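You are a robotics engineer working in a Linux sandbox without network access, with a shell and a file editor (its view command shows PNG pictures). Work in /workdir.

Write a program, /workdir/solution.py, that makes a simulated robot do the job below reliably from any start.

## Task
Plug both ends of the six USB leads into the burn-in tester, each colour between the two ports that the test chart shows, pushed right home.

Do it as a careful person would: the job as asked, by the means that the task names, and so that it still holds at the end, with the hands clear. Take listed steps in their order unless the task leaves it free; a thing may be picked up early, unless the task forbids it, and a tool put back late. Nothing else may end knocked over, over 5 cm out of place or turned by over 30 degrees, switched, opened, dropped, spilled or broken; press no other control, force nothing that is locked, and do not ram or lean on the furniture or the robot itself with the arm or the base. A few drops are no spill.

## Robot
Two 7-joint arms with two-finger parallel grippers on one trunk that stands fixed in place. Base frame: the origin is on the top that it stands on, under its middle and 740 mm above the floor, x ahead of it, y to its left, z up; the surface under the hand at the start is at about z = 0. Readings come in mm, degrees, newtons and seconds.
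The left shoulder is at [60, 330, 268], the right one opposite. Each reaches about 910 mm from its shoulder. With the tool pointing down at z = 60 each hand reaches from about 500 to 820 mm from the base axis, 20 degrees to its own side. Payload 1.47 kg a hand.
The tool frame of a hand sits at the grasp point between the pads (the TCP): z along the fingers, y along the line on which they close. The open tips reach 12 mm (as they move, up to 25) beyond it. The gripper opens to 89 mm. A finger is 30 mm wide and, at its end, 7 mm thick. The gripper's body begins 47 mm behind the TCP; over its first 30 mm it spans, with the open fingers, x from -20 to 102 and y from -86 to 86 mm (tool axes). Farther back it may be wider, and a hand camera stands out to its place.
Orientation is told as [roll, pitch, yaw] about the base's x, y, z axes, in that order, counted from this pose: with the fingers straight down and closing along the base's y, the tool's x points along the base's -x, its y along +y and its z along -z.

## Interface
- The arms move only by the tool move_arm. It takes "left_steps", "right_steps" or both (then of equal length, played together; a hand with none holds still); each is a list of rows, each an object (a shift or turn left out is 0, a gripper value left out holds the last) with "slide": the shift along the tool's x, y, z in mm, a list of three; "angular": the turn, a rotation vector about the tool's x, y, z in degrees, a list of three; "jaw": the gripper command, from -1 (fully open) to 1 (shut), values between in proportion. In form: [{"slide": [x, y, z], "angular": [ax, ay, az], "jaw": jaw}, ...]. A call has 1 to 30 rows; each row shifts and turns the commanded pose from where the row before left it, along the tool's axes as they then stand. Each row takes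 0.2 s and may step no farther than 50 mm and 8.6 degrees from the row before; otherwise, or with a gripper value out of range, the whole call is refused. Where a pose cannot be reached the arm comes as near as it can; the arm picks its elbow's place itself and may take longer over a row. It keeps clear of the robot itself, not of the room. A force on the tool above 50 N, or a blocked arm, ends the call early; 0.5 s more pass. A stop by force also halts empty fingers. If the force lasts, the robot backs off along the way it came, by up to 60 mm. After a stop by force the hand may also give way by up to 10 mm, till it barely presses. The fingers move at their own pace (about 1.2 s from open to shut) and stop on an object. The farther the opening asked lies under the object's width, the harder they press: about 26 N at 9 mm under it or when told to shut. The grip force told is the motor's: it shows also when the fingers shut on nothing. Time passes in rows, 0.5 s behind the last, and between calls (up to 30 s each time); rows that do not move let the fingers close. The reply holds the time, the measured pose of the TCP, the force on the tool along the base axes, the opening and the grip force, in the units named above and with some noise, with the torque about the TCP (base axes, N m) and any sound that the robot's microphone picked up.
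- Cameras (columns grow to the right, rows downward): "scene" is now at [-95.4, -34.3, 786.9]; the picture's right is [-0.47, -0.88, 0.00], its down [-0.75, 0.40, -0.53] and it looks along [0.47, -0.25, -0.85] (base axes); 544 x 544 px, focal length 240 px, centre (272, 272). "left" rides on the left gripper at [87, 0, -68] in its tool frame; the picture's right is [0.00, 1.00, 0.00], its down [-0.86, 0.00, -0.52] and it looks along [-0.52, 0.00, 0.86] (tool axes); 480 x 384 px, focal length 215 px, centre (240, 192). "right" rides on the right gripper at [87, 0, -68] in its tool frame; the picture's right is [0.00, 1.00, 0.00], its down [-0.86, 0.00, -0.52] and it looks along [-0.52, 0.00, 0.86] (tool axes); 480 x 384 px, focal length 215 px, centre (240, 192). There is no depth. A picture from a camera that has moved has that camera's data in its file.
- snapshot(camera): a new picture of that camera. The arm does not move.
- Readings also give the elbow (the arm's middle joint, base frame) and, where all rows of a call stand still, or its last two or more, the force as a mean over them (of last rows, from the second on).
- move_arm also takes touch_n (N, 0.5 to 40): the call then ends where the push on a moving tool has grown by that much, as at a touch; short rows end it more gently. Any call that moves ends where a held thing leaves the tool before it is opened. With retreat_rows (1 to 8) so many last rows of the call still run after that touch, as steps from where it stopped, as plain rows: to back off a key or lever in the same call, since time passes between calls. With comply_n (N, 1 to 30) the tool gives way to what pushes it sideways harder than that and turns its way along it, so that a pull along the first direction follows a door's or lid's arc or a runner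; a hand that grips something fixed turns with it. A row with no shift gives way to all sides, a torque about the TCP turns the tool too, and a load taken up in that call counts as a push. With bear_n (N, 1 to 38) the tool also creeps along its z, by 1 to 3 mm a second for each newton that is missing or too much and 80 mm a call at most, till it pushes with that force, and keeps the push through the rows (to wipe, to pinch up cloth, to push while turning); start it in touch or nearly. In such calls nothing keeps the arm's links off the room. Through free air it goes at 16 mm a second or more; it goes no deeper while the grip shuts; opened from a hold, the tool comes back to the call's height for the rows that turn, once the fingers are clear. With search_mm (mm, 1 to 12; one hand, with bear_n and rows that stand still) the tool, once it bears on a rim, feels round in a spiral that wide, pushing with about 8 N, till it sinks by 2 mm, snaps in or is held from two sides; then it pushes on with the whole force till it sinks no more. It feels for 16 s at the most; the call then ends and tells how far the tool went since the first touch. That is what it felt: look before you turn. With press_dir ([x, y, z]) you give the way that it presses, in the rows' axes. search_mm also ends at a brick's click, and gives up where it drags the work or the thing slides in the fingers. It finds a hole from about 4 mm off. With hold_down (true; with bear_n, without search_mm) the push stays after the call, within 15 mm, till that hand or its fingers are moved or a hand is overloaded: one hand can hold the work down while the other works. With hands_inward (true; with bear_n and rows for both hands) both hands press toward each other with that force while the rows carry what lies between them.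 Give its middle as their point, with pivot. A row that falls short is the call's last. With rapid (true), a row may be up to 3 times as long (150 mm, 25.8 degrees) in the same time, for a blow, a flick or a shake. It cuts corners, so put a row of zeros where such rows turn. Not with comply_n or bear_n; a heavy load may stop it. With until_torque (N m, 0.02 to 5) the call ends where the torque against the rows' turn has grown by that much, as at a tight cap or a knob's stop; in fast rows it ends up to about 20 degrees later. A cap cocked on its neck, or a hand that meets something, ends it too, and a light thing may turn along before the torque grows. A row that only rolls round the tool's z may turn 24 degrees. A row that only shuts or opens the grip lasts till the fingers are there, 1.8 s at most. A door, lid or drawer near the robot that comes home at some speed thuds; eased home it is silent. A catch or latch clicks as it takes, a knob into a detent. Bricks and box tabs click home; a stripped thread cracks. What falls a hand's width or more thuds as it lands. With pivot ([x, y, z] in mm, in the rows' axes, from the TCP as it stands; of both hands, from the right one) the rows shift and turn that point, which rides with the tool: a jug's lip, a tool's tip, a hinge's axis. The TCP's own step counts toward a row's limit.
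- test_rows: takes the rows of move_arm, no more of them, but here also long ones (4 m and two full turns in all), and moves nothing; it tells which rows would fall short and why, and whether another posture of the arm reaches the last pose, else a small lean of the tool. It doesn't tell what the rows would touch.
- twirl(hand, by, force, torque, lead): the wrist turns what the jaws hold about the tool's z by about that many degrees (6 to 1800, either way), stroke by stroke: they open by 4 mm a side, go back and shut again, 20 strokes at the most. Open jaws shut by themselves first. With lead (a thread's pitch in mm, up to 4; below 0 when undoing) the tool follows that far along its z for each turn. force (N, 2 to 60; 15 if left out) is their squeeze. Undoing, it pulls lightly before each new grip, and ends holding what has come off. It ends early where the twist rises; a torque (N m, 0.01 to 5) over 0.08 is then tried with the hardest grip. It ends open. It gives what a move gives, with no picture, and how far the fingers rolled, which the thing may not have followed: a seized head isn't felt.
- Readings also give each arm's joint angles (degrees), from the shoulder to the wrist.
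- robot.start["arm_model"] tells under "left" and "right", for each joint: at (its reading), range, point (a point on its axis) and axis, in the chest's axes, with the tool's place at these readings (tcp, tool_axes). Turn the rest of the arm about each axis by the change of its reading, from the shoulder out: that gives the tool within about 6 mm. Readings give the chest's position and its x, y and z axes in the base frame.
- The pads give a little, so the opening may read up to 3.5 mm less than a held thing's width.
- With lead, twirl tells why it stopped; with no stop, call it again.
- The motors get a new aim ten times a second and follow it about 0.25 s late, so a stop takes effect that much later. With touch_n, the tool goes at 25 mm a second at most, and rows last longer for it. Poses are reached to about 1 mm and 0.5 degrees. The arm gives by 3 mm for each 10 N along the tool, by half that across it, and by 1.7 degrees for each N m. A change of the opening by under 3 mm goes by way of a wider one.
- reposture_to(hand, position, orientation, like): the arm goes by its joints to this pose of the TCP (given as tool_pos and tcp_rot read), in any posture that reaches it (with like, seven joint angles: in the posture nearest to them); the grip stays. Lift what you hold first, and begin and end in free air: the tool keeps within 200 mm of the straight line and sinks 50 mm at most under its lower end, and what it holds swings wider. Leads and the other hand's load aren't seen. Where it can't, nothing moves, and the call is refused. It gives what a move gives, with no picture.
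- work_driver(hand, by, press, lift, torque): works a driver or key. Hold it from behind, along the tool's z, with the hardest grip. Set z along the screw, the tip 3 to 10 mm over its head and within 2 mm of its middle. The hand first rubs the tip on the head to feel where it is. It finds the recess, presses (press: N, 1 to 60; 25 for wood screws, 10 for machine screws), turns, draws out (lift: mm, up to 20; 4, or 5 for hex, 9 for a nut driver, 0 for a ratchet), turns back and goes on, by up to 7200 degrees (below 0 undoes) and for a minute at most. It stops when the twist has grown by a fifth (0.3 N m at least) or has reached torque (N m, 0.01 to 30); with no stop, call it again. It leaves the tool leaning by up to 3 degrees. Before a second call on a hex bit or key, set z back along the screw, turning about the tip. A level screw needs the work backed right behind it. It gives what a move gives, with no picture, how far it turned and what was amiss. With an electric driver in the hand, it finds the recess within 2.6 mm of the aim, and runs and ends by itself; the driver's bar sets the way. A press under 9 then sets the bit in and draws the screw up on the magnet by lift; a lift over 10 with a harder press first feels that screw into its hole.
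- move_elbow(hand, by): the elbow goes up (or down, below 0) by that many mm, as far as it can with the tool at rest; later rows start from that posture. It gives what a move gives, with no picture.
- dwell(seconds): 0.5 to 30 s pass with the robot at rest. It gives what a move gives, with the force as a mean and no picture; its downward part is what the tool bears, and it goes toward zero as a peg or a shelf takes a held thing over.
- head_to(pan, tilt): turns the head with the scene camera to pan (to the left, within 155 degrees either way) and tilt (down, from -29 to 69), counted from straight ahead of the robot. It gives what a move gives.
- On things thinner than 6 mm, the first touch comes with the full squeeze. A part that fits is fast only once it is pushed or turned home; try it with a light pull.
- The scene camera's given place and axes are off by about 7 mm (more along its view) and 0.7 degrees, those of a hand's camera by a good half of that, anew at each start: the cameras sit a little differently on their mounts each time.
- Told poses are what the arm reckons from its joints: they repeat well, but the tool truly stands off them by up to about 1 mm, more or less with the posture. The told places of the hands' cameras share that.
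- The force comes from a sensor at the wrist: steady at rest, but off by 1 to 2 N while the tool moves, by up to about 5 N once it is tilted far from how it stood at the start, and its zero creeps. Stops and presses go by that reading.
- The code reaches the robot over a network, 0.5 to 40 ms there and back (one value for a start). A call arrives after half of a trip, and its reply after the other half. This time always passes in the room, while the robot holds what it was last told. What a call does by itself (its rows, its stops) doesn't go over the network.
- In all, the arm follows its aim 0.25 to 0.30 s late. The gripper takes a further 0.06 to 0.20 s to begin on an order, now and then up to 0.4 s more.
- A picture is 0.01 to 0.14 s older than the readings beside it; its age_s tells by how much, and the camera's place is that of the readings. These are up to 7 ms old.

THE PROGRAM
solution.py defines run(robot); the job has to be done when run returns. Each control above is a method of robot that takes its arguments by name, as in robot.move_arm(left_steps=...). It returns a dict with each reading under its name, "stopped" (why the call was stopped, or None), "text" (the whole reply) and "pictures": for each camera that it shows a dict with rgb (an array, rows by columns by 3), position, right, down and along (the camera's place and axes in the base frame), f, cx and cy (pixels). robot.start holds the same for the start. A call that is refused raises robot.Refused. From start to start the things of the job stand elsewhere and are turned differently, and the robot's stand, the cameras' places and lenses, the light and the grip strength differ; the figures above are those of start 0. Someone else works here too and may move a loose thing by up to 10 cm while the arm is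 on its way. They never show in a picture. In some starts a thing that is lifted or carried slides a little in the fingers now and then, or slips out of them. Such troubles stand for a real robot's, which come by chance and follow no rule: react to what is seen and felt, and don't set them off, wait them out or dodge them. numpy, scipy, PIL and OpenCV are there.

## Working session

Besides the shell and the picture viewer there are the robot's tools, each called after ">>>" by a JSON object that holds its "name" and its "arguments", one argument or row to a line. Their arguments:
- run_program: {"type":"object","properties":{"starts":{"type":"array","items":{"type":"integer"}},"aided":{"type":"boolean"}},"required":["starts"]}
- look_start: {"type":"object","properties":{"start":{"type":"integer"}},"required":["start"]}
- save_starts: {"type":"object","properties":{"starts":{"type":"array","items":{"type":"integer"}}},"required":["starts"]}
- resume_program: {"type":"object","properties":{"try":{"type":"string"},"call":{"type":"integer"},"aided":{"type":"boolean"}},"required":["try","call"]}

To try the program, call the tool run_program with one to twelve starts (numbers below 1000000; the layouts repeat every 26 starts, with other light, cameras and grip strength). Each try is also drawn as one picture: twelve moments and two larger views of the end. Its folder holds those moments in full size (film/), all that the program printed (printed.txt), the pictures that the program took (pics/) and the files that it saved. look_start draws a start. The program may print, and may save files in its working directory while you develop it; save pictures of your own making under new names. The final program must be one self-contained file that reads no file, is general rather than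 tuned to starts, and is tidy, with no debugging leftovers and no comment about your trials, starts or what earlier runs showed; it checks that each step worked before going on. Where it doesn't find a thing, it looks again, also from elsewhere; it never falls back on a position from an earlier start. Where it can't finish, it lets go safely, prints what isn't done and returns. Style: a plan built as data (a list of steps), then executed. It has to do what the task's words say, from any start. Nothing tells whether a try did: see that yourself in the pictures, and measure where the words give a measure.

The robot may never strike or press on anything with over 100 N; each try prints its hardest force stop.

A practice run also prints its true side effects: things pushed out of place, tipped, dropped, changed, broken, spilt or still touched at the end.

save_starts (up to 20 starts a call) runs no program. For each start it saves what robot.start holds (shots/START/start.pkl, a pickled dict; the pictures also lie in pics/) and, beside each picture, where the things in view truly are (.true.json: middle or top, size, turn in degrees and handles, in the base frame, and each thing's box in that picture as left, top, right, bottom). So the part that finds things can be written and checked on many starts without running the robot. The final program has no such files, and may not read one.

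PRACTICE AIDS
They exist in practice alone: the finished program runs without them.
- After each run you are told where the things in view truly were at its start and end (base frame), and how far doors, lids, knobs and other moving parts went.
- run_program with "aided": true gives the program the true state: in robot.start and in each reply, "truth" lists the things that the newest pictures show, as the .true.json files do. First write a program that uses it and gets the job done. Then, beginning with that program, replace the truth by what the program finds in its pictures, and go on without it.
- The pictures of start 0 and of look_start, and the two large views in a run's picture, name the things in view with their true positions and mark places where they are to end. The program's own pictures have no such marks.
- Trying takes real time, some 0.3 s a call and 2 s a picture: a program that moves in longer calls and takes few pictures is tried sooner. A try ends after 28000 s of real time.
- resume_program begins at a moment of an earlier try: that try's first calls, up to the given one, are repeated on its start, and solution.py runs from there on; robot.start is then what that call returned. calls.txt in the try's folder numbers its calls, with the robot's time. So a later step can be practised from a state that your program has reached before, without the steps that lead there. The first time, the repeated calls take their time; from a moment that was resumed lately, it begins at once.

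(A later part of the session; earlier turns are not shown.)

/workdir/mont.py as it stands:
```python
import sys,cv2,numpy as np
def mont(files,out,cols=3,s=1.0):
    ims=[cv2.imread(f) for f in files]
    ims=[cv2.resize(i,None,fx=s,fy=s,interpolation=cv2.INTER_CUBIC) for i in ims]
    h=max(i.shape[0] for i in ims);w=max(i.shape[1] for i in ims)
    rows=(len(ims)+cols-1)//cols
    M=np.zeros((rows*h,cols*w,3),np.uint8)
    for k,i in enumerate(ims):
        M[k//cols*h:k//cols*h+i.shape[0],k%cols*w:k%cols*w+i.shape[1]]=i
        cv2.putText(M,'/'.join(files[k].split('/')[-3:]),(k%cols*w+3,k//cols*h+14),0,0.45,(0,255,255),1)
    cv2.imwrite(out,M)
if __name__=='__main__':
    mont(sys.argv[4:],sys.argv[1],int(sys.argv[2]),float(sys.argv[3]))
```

View /workdir/tmp/a.png

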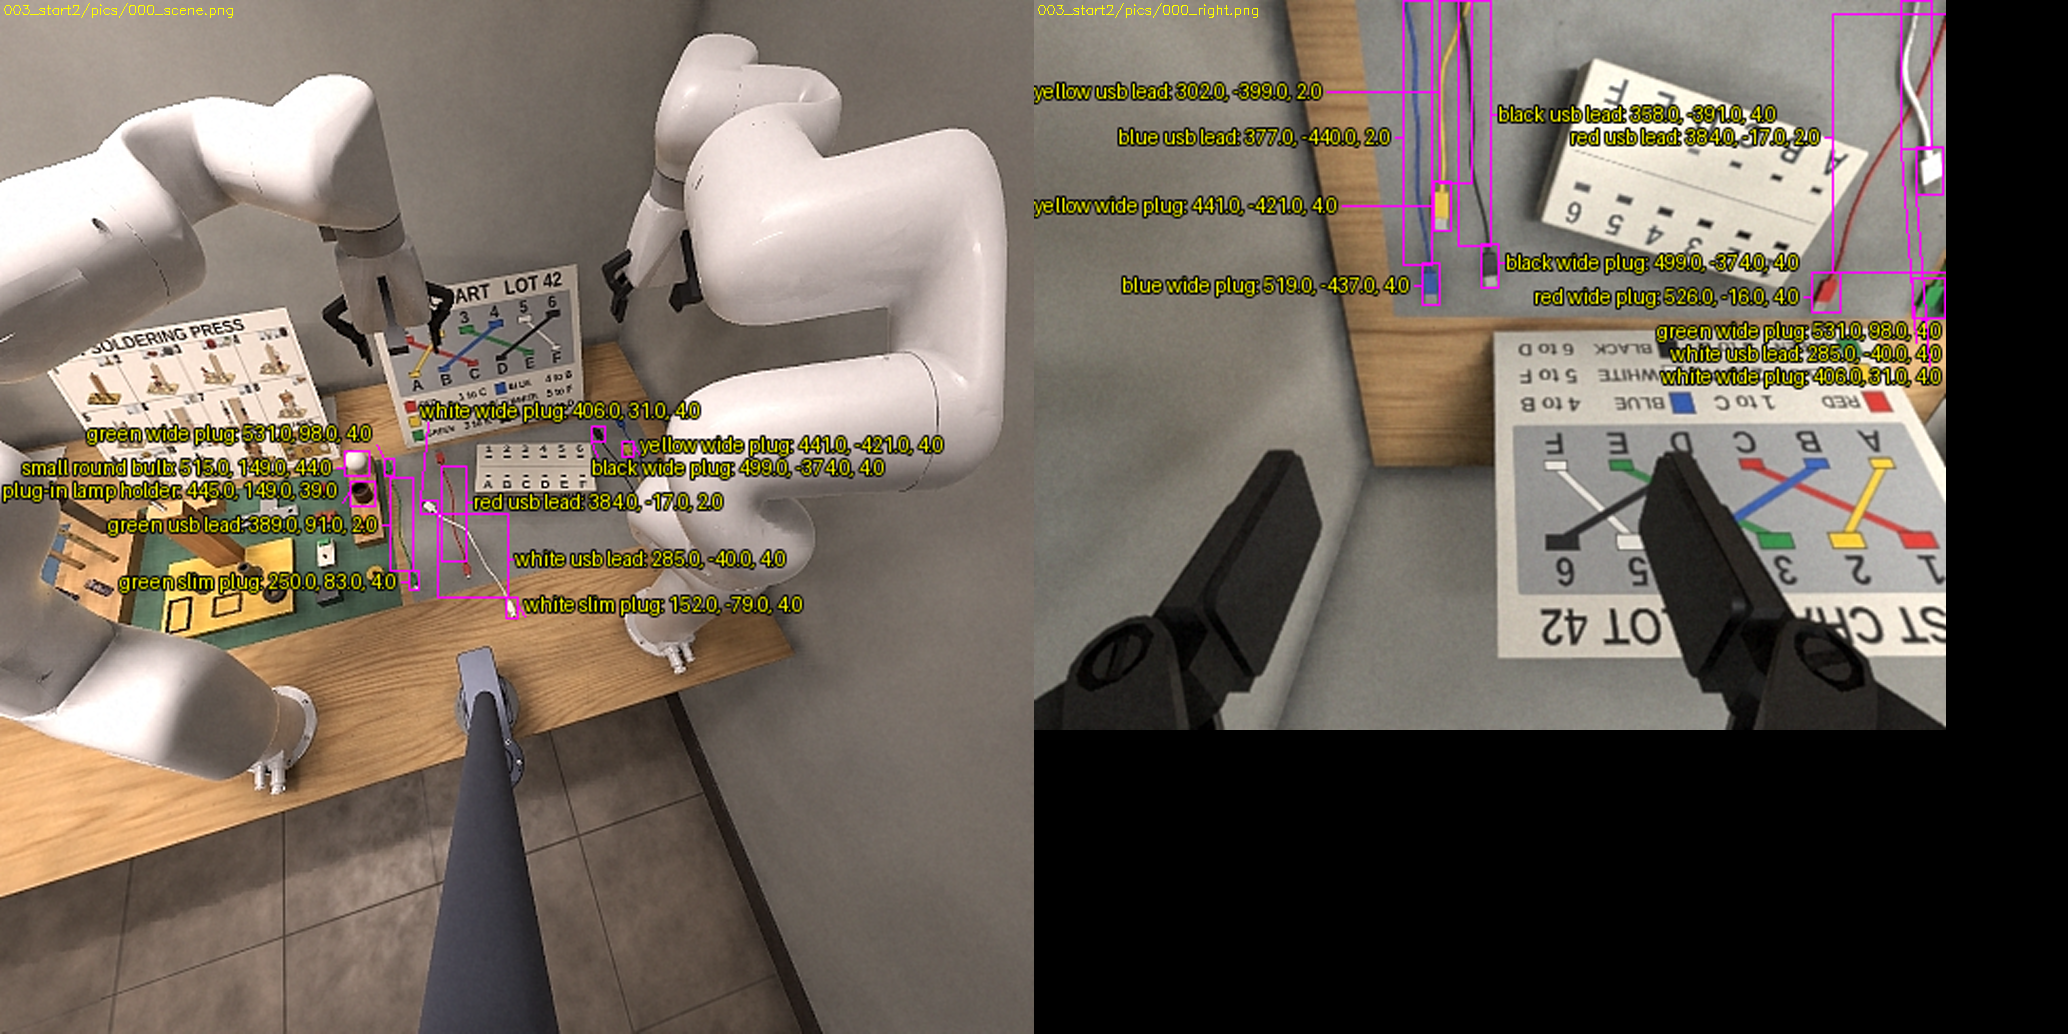

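View /workdir/tmp/b.png

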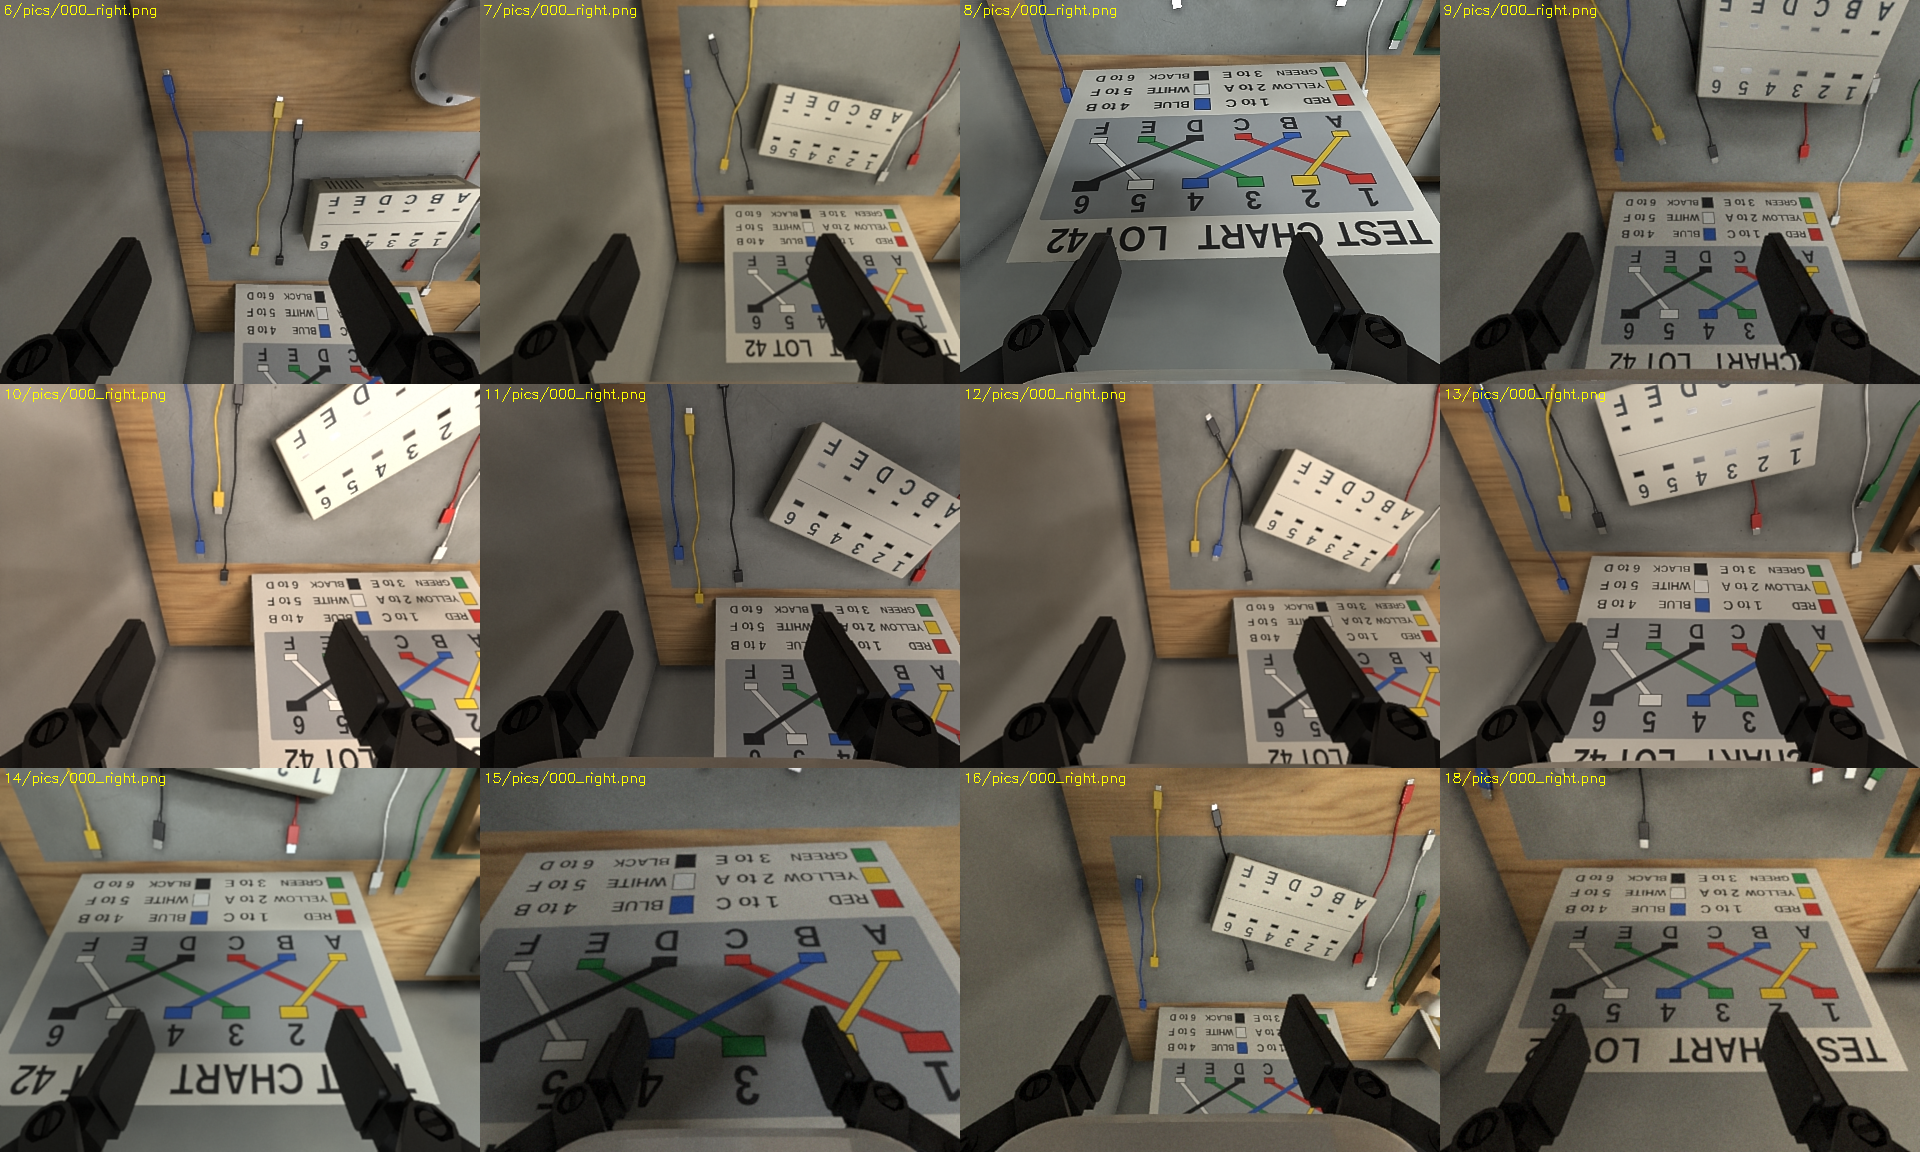

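```bash
cd /workdir; cat > dev.py <<'E'
import numpy as np, pickle, time
from scipy.spatial.transform import Rotation as Rot
R0=np.diag([-1.,1,-1])
def rpy2R(a): return Rot.from_euler('xyz',a,degrees=True).as_matrix()@R0
def R2rpy(R): return Rot.from_matrix(R@R0).as_euler('xyz',degrees=True)
def ori(yaw,pitch,roll=0): return rpy2R([roll,pitch,yaw])
class Bot:
    def __init__(s,robot):
        s.r=robot; s.last=robot.start; s.n=0; s.log=[]
    def pose(s,h): return np.array(s.last[h+'_tool_pos'],float),rpy2R(s.last[h+'_tcp_rot'])
    def rows(s,h,wps,step=40,turn=8,jaw=None):
        p,R=s.pose(h); rows=[]
        for q,Q in wps:
            q=np.array(q,float); rv=Rot.from_matrix(R.T@Q).as_rotvec()
            n=max(1,int(np.ceil(max(np.linalg.norm(q-p)/step,np.degrees(np.linalg.norm(rv))/turn))))
            d=(q-p)/n
            for i in range(n):
                row={'slide':(R.T@d).tolist(),'angular':np.degrees(rv/n).tolist()}
                if jaw is not None: row['jaw']=jaw
                rows.append(row); R=R@Rot.from_rotvec(rv/n).as_matrix()
            p=q
        return rows
    def path(s,h,wps,step=40,turn=8,jaw=None,**kw):
        rows=s.rows(h,wps,step,turn,jaw)
        for i in range(0,len(rows),30):
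            t=time.time()
            s.last=s.r.move_arm(**{h+'_steps':rows[i:i+30]},**kw)
            s.show(h,'mv %.1fs'%(time.time()-t))
            if s.last['stopped']: break
        return s.last
    def go(s,h,p,R,**kw): return s.path(h,[(p,R)],**kw)
    def raw(s,h,rows,**kw):
        t=time.time()
        s.last=s.r.move_arm(**{h+'_steps':rows},**kw); s.show(h,'raw %.1fs'%(time.time()-t)); return s.last
    def jaw(s,h,mm): return s.raw(h,[{'jaw':float(np.clip(1-2*mm/89,-1,1))}])
    def show(s,h,tag=''):
        l=s.last
        print(tag,'t',l['time_s'],h[0],l[h+'_tool_pos'],l[h+'_tcp_rot'],'F',l[h+'_wrist_force'],'w',l[h+'_width'],l[h+'_gripper_force'],'q',[round(a) for a in l[h+'_joint angles']],l['stopped'] or '')
    def snap(s,c,tag=''):
        t=time.time()
        r=s.r.snapshot(camera=c); 
        d=dict(s.last); d.update(r); d['tag']=tag; d['cam']=c
        s.log.append(d); pickle.dump(s.log,open('log.pkl','wb'))
        print('snap',len(s.log)-1,c,tag,'%.1fs'%(time.time()-t))
        return r
    def camat(s,h,c,R,**kw):
        return s.go(h,np.array(c)-R@np.array([87,0,-68.]),R,**kw)
E
cat > exp.py <<'E'
def run(robot):
    b=Bot(robot); h='right'
    print([t['name'] for t in robot.start['truth']])
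    R=ori(0,31)
    r=b.camat(h,[380,-200,400],R); print(r['text']); print(list(r.keys()), list(r['pictures'].keys()))
    r=b.snap(h); print(r['text']); print(list(r.keys())); print([t for t in r['truth'] if 'tester' in t['name']])
    b.camat(h,[405,-200,230],ori(-17,15)); b.snap(h)
    b.camat(h,[405,-200,160],ori(-17,15)); b.snap(h)
    b.camat(h,[430,-200,125],ori(-17,25)); b.snap(h)
    b.jaw(h,16); b.snap(h)
    b.jaw(h,0); b.snap(h)
    b.go(h,[441,-380,150],ori(0,0),jaw=0)
    b.go(h,[441,-421,60],ori(-5,0)); b.snap(h)
    b.go(h,[400,-421,150],ori(0,0))
    b.go(h,[400,-421,150],ori(90,0))
    b.snap('scene')
    b.go(h,[441,-421,150],ori(175,0))
    b.go(h,[451,-421,45],ori(175,0)); b.snap(h)
    b.go(h,[441,-421,45],ori(175,25)); b.snap(h)
    b.go(h,[401,-421,45],ori(175,25)); b.snap(h)
    b.snap('scene')
E
cat dev.py exp.py > solution.py
```

```text
(no output)
```

>>> {"name": "run_program", "arguments": {
  "starts": [2],
  "aided": true
}}

```text
start 2: the program ran to its end; ended at 29 s after 26 calls; force stops 1, the hardest at 54 N; side effects: none; picture: runs/004_start2/film.png
truly, at the start (base frame, mm): red usb lead middle [384.0, -17.0, 2.0]; red wide plug middle [526.0, -16.0, 4.0], turned -89.0 degrees; yellow usb lead middle [302.0, -399.0, 2.0]; yellow wide plug middle [441.0, -421.0, 4.0], turned -95.0 degrees; green usb lead middle [389.0, 91.0, 2.0]; green wide plug middle [531.0, 98.0, 4.0], turned -87.0 degrees; green slim plug middle [250.0, 83.0, 4.0], turned -87.0 degrees; blue usb lead middle [377.0, -440.0, 2.0]; blue wide plug middle [519.0, -437.0, 4.0], turned -89.0 degrees; white usb lead middle [285.0, -40.0, 4.0]; white wide plug middle [406.0, 31.0, 4.0], turned -55.0 degrees; white slim plug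 middle [152.0, -79.0, 4.0], turned -82.0 degrees; black usb lead middle [358.0, -391.0, 4.0]; black wide plug middle [499.0, -374.0, 4.0], turned -84.0 degrees; small round bulb middle [515.0, 149.0, 44.0], turned -90.0 degrees; plug-in lamp holder middle [445.0, 149.0, 39.0], turned -90.0 degrees
truly, at the end (base frame, mm): red usb lead middle [384.0, -17.0, 2.0]; red wide plug middle [526.0, -16.0, 4.0], turned -89.0 degrees; yellow usb lead middle [302.0, -399.0, 2.0]; yellow wide plug middle [441.0, -421.0, 4.0], turned -95.0 degrees; green usb lead middle [389.0, 91.0, 2.0]; green wide plug middle [531.0, 98.0, 4.0], turned -87.0 degrees; green slim plug middle [250.0, 83.0, 4.0], turned -87.0 degrees; blue usb lead middle [377.0, -440.0, 2.0]; blue wide plug middle [519.0, -437.0, 4.0], turned -89.0 degrees; white usb lead middle [285.0, -40.0, 4.0]; white wide plug middle [406.0, 31.0, 4.0], turned -55.0 degrees; white slim plug middle [152.0, -79.0, 4.0], turned -82.0 degrees; black usb lead middle [358.0, -391.0, 4.0]; black wide plug middle [499.0, -374.0, 4.0], turned -84.0 degrees; burn-in tester middle [414.0, -199.0, 25.0], turned -105.0 degrees; small round bulb middle [515.0, 149.0, 44.0], turned -90.0 degrees
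, 'text', 'time_s', 'left_tool_pos', 'left_tcp_rot', 'left_wrist_force', 'left_moment', 'left_width', 'left_gripper_force', 'left_joint angles', 'left_elbow', 'right_tool_pos', 'right_tcp_rot', 'right_wrist_force', 'right_moment', 'right_width', 'right_gripper_force', 'right_joint angles', 'right_elbow', "right joints allow a turn about the tool's z of", 'chest position', 'chest axes', 'head pan, tilt', 'truth', 'pictures'] []
snap 0 right  0.5s
taken
['stopped', 'text', 'taken', 'truth', 'pictures']
[]
mv 0.7s t 3.2 r [468.3, -218.9, 141.9] [0.1, 15.3, -16.6] F [0.2, -0.1, 0.1] w 88.7 0.0 q [-95, -56, 88, 117, 55, 92, 168] 
snap 1 right  0.4s
mv 0.5s t 4.4 r [469.3, -219.4, 71.4] [0.0, 14.7, -17.1] F [0.1, 0.3, -0.2] w 88.7 0.1 q [-98, -59, 96, 120, 62, 85, 166] 
snap 2 right  0.3s
mv 0.6s t 5.5 r [480.5, -221.3, 57.7] [-1.4, 22.8, -18.4] F [-0.4, 0.1, 4.4] w 89.8 1.1 q [-108, -61, 102, 110, 59, 92, 168] stopped in row 2 (right hand): the force on the tool passed its limit at 54 N (the readings are from after the stop); the commanded pose is now the measured one
snap 3 right  0.5s
raw 2.2s t 9.4 r [487.2, -228.2, 69.4] [-1.4, 22.1, -18.3] F [6.2, -10.1, 24.3] w 17.7 4.2 q [-109, -60, 101, 109, 58, 92, 168] 
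snap 4 right  0.4s
raw 3.4s t 15.0 r [487.3, -227.0, 68.5] [-1.2, 22.0, -18.5] F [6.7, -8.5, 22.8] w 0.0 14.3 q [-109, -60, 101, 109, 58, 92, 168] 
snap 5 right  0.5s
mv 0.8s t 16.6 r [435.0, -375.2, 137.0] [0.7, 0.5, 0.5] F [-0.2, 0.2, -0.1] w 43.9 0.0 q [-92, -54, 76, 139, 56, 73, 130] 
mv 0.5s t 17.8 r [441.6, -421.0, 60.4] [0.1, 0.1, -4.9] F [0.1, 0.3, -0.1] w 43.9 0.1 q [-107, -54, 92, 139, 66, 62, 126] 
snap 6 right  0.4s
mv 0.5s t 19.0 r [398.7, -419.7, 149.9] [-0.3, -0.4, -0.3] F [0.1, 0.2, -0.3] w 43.9 0.0 q [-92, -55, 69, 144, 53, 72, 123] 
mv 1.1s t 21.9 r [400.5, -421.9, 149.2] [0.2, 0.2, 90.1] F [0.0, 0.0, -0.2] w 43.9 0.0 q [-82, -36, 63, 145, 38, 59, 45] 
snap 7 scene  0.6s
mv 1.1s t 24.8 r [440.8, -420.8, 150.1] [-0.1, -0.2, 175.1] F [0.3, -0.1, -0.3] w 43.9 0.0 q [-73, -16, 58, 140, 18, 51, -22] 
mv 0.6s t 26.0 r [452.0, -420.1, 45.7] [-0.1, 0.1, 174.9] F [0.2, 0.1, -0.1] w 43.9 0.1 q [-73, 14, 58, 142, -23, 32, 9] 
snap 8 right  0.5s
mv 0.7s t 27.7 r [440.4, -421.3, 44.7] [-0.2, 25.0, 175.0] F [0.0, -0.3, 0.1] w 43.9 0.0 q [-58, 6, 37, 164, -18, -13, 1] 
snap 9 right  0.5s
mv 0.4s t 28.5 r [401.4, -420.7, 45.7] [0.4, 25.0, 175.3] F [-0.1, 0.6, -0.1] w 43.9 0.1 q [-70, 0, 42, 169, -36, -16, 13] 
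snap 10 right  0.3s
snap 11 scene  0.4s
```

```bash
cd /workdir; ls runs/004_start2 runs/004_start2/pics; head -c 2500 runs/004_start2/printed.txt; python3 mont.py tmp/a.png 2 2 $(ls runs/004_start2/pics/*right.png | sed -n '3,6p');  python3 mont.py tmp/b.png 2 2 $(ls runs/004_start2/pics/*right.png | sed -n '8,11p')
```

```text
runs/004_start2:
calls.txt
film
film.png
log.pkl
pics
printed.txt
solution.py

runs/004_start2/pics:
000_left.json
000_left.png
000_right.json
000_right.png
000_scene.json
000_scene.png
002_right.json
002_right.png
004_right.json
004_right.png
006_right.json
006_right.png
009_right.json
009_right.png
011_right.json
011_right.png
014_right.json
014_right.png
017_right.json
017_right.png
021_scene.json
021_scene.png
024_right.json
024_right.png
027_right.json
027_right.png
029_right.json
029_right.png
030_scene.json
030_scene.png
['red usb lead', 'red wide plug', 'yellow usb lead', 'yellow wide plug', 'green usb lead', 'green wide plug', 'green slim plug', 'blue usb lead', 'blue wide plug', 'white usb lead', 'white wide plug', 'white slim plug', 'black usb lead', 'black wide plug', 'small round bulb', 'plug-in lamp holder']
mv 0.7s t 1.6 r [419.4, -200.7, 297.0] [-0.1, 31.1, -0.3] F [-0.1, 0.1, 0.1] w 88.7 0.1 q [-98, -30, 95, 95, 26, 114, 173] 
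time_s: 1.6
left_tool_pos: [462.9, 0.9, 345.2]
left_tcp_rot: [0.0, 0.0, 0.0]
left_wrist_force: [0.1, 0.0, -0.5]
left_moment: [0.0, 0.01, 0.0]
left_width: 88.7
left_gripper_force: 0.1
left_joint angles: [26.7, 8.7, 14.0, 87.4, -2.1, 84.1, -139.3]
left_elbow: [139.1, 275.8, 550.0]
right_tool_pos: [419.4, -200.7, 297.0]
right_tcp_rot: [-0.1, 31.1, -0.3]
right_wrist_force: [-0.1, 0.1, 0.1]
right_moment: [-0.02, -0.03, 0.01]
right_width: 88.7
right_gripper_force: 0.1
right_joint angles: [-97.9, -29.6, 94.6, 95.2, 26.1, 114.1, 173.2]
right_elbow: [131.9, -190.0, 521.0]
right joints allow a turn about the tool's z of: [40.0, -360.0]
chest position: [-0.0, -0.0, 268.1]
chest axes: [[1.0, 0.0001, 0.0], [-0.0001, 1.0, 0.0], [0.0, 0.0, 1.0]]
head pan, tilt: [-15.1, 60.3]
['stopped', 'text', 'time_s', 'left_tool_pos', 'left_tcp_rot', 'left_wrist_force', 'left_moment', 'left_width', 'left_gripper_force', 'left_joint angles', 'left_elbow', 'right_tool_pos', 'right_tcp_rot', 'right_wrist_force', 'right_moment', 'right_width', 'right_gripper_force', 'right_joint angles', 'right_elbow', "right joints allow a turn about the tool's z of", 'chest position', 'chest axes', 'head pan, tilt', 'truth', 'pictures'] []
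snap 0 right  0.5s
taken
['stopped', 'text', 'taken', 'truth', 'pictures']
[]
mv 0.7s t 3.2 r [468.3, -218.9, 141.9] [0.1, 15.3, -16.6] F [0.2, -0.1, 0.1] w 88.7 0.0 q [-95, -56, 88, 117, 55, 92, 168] 
snap 1 right  0.4s
mv 0.5s t 4.4 r [469.3, -219.4, 71.4] [0.0, 14.7, -17.1] F [0.1, 0.3, -0.2] w 88.7 0.1 q [-98, -59, 96, 120, 62, 85, 166] 
snap 2 right  0.3s
mv 0.6s t 5.5 r [480.5, -221.3, 57.7] [-1.4, 22.8, -18.4] F [-0.4, 0.1, 4.4] w 89.8 1.1 q [-108, -61, 102, 110, 59, 92, 168] stopped in row 2 (right hand): the force on the tool passed its limit at 54 N (the readings are from after the stop); the commanded pose is now the measured one
snap 3 right  0.5s
raw 2.2s t 9.4 r [487.2, -228.2, 69.4] [-1.4, 22.1, -18.3] F [6.2, -10.1, 24.3] w 17.7 4.2 q [-109, -60, 101, 109, 58, 92, 168] 
snap 4 right  0.4s
raw 3.4s t 15.0 r [487.3, -227.0, 68.5] [-1.2, 2
```

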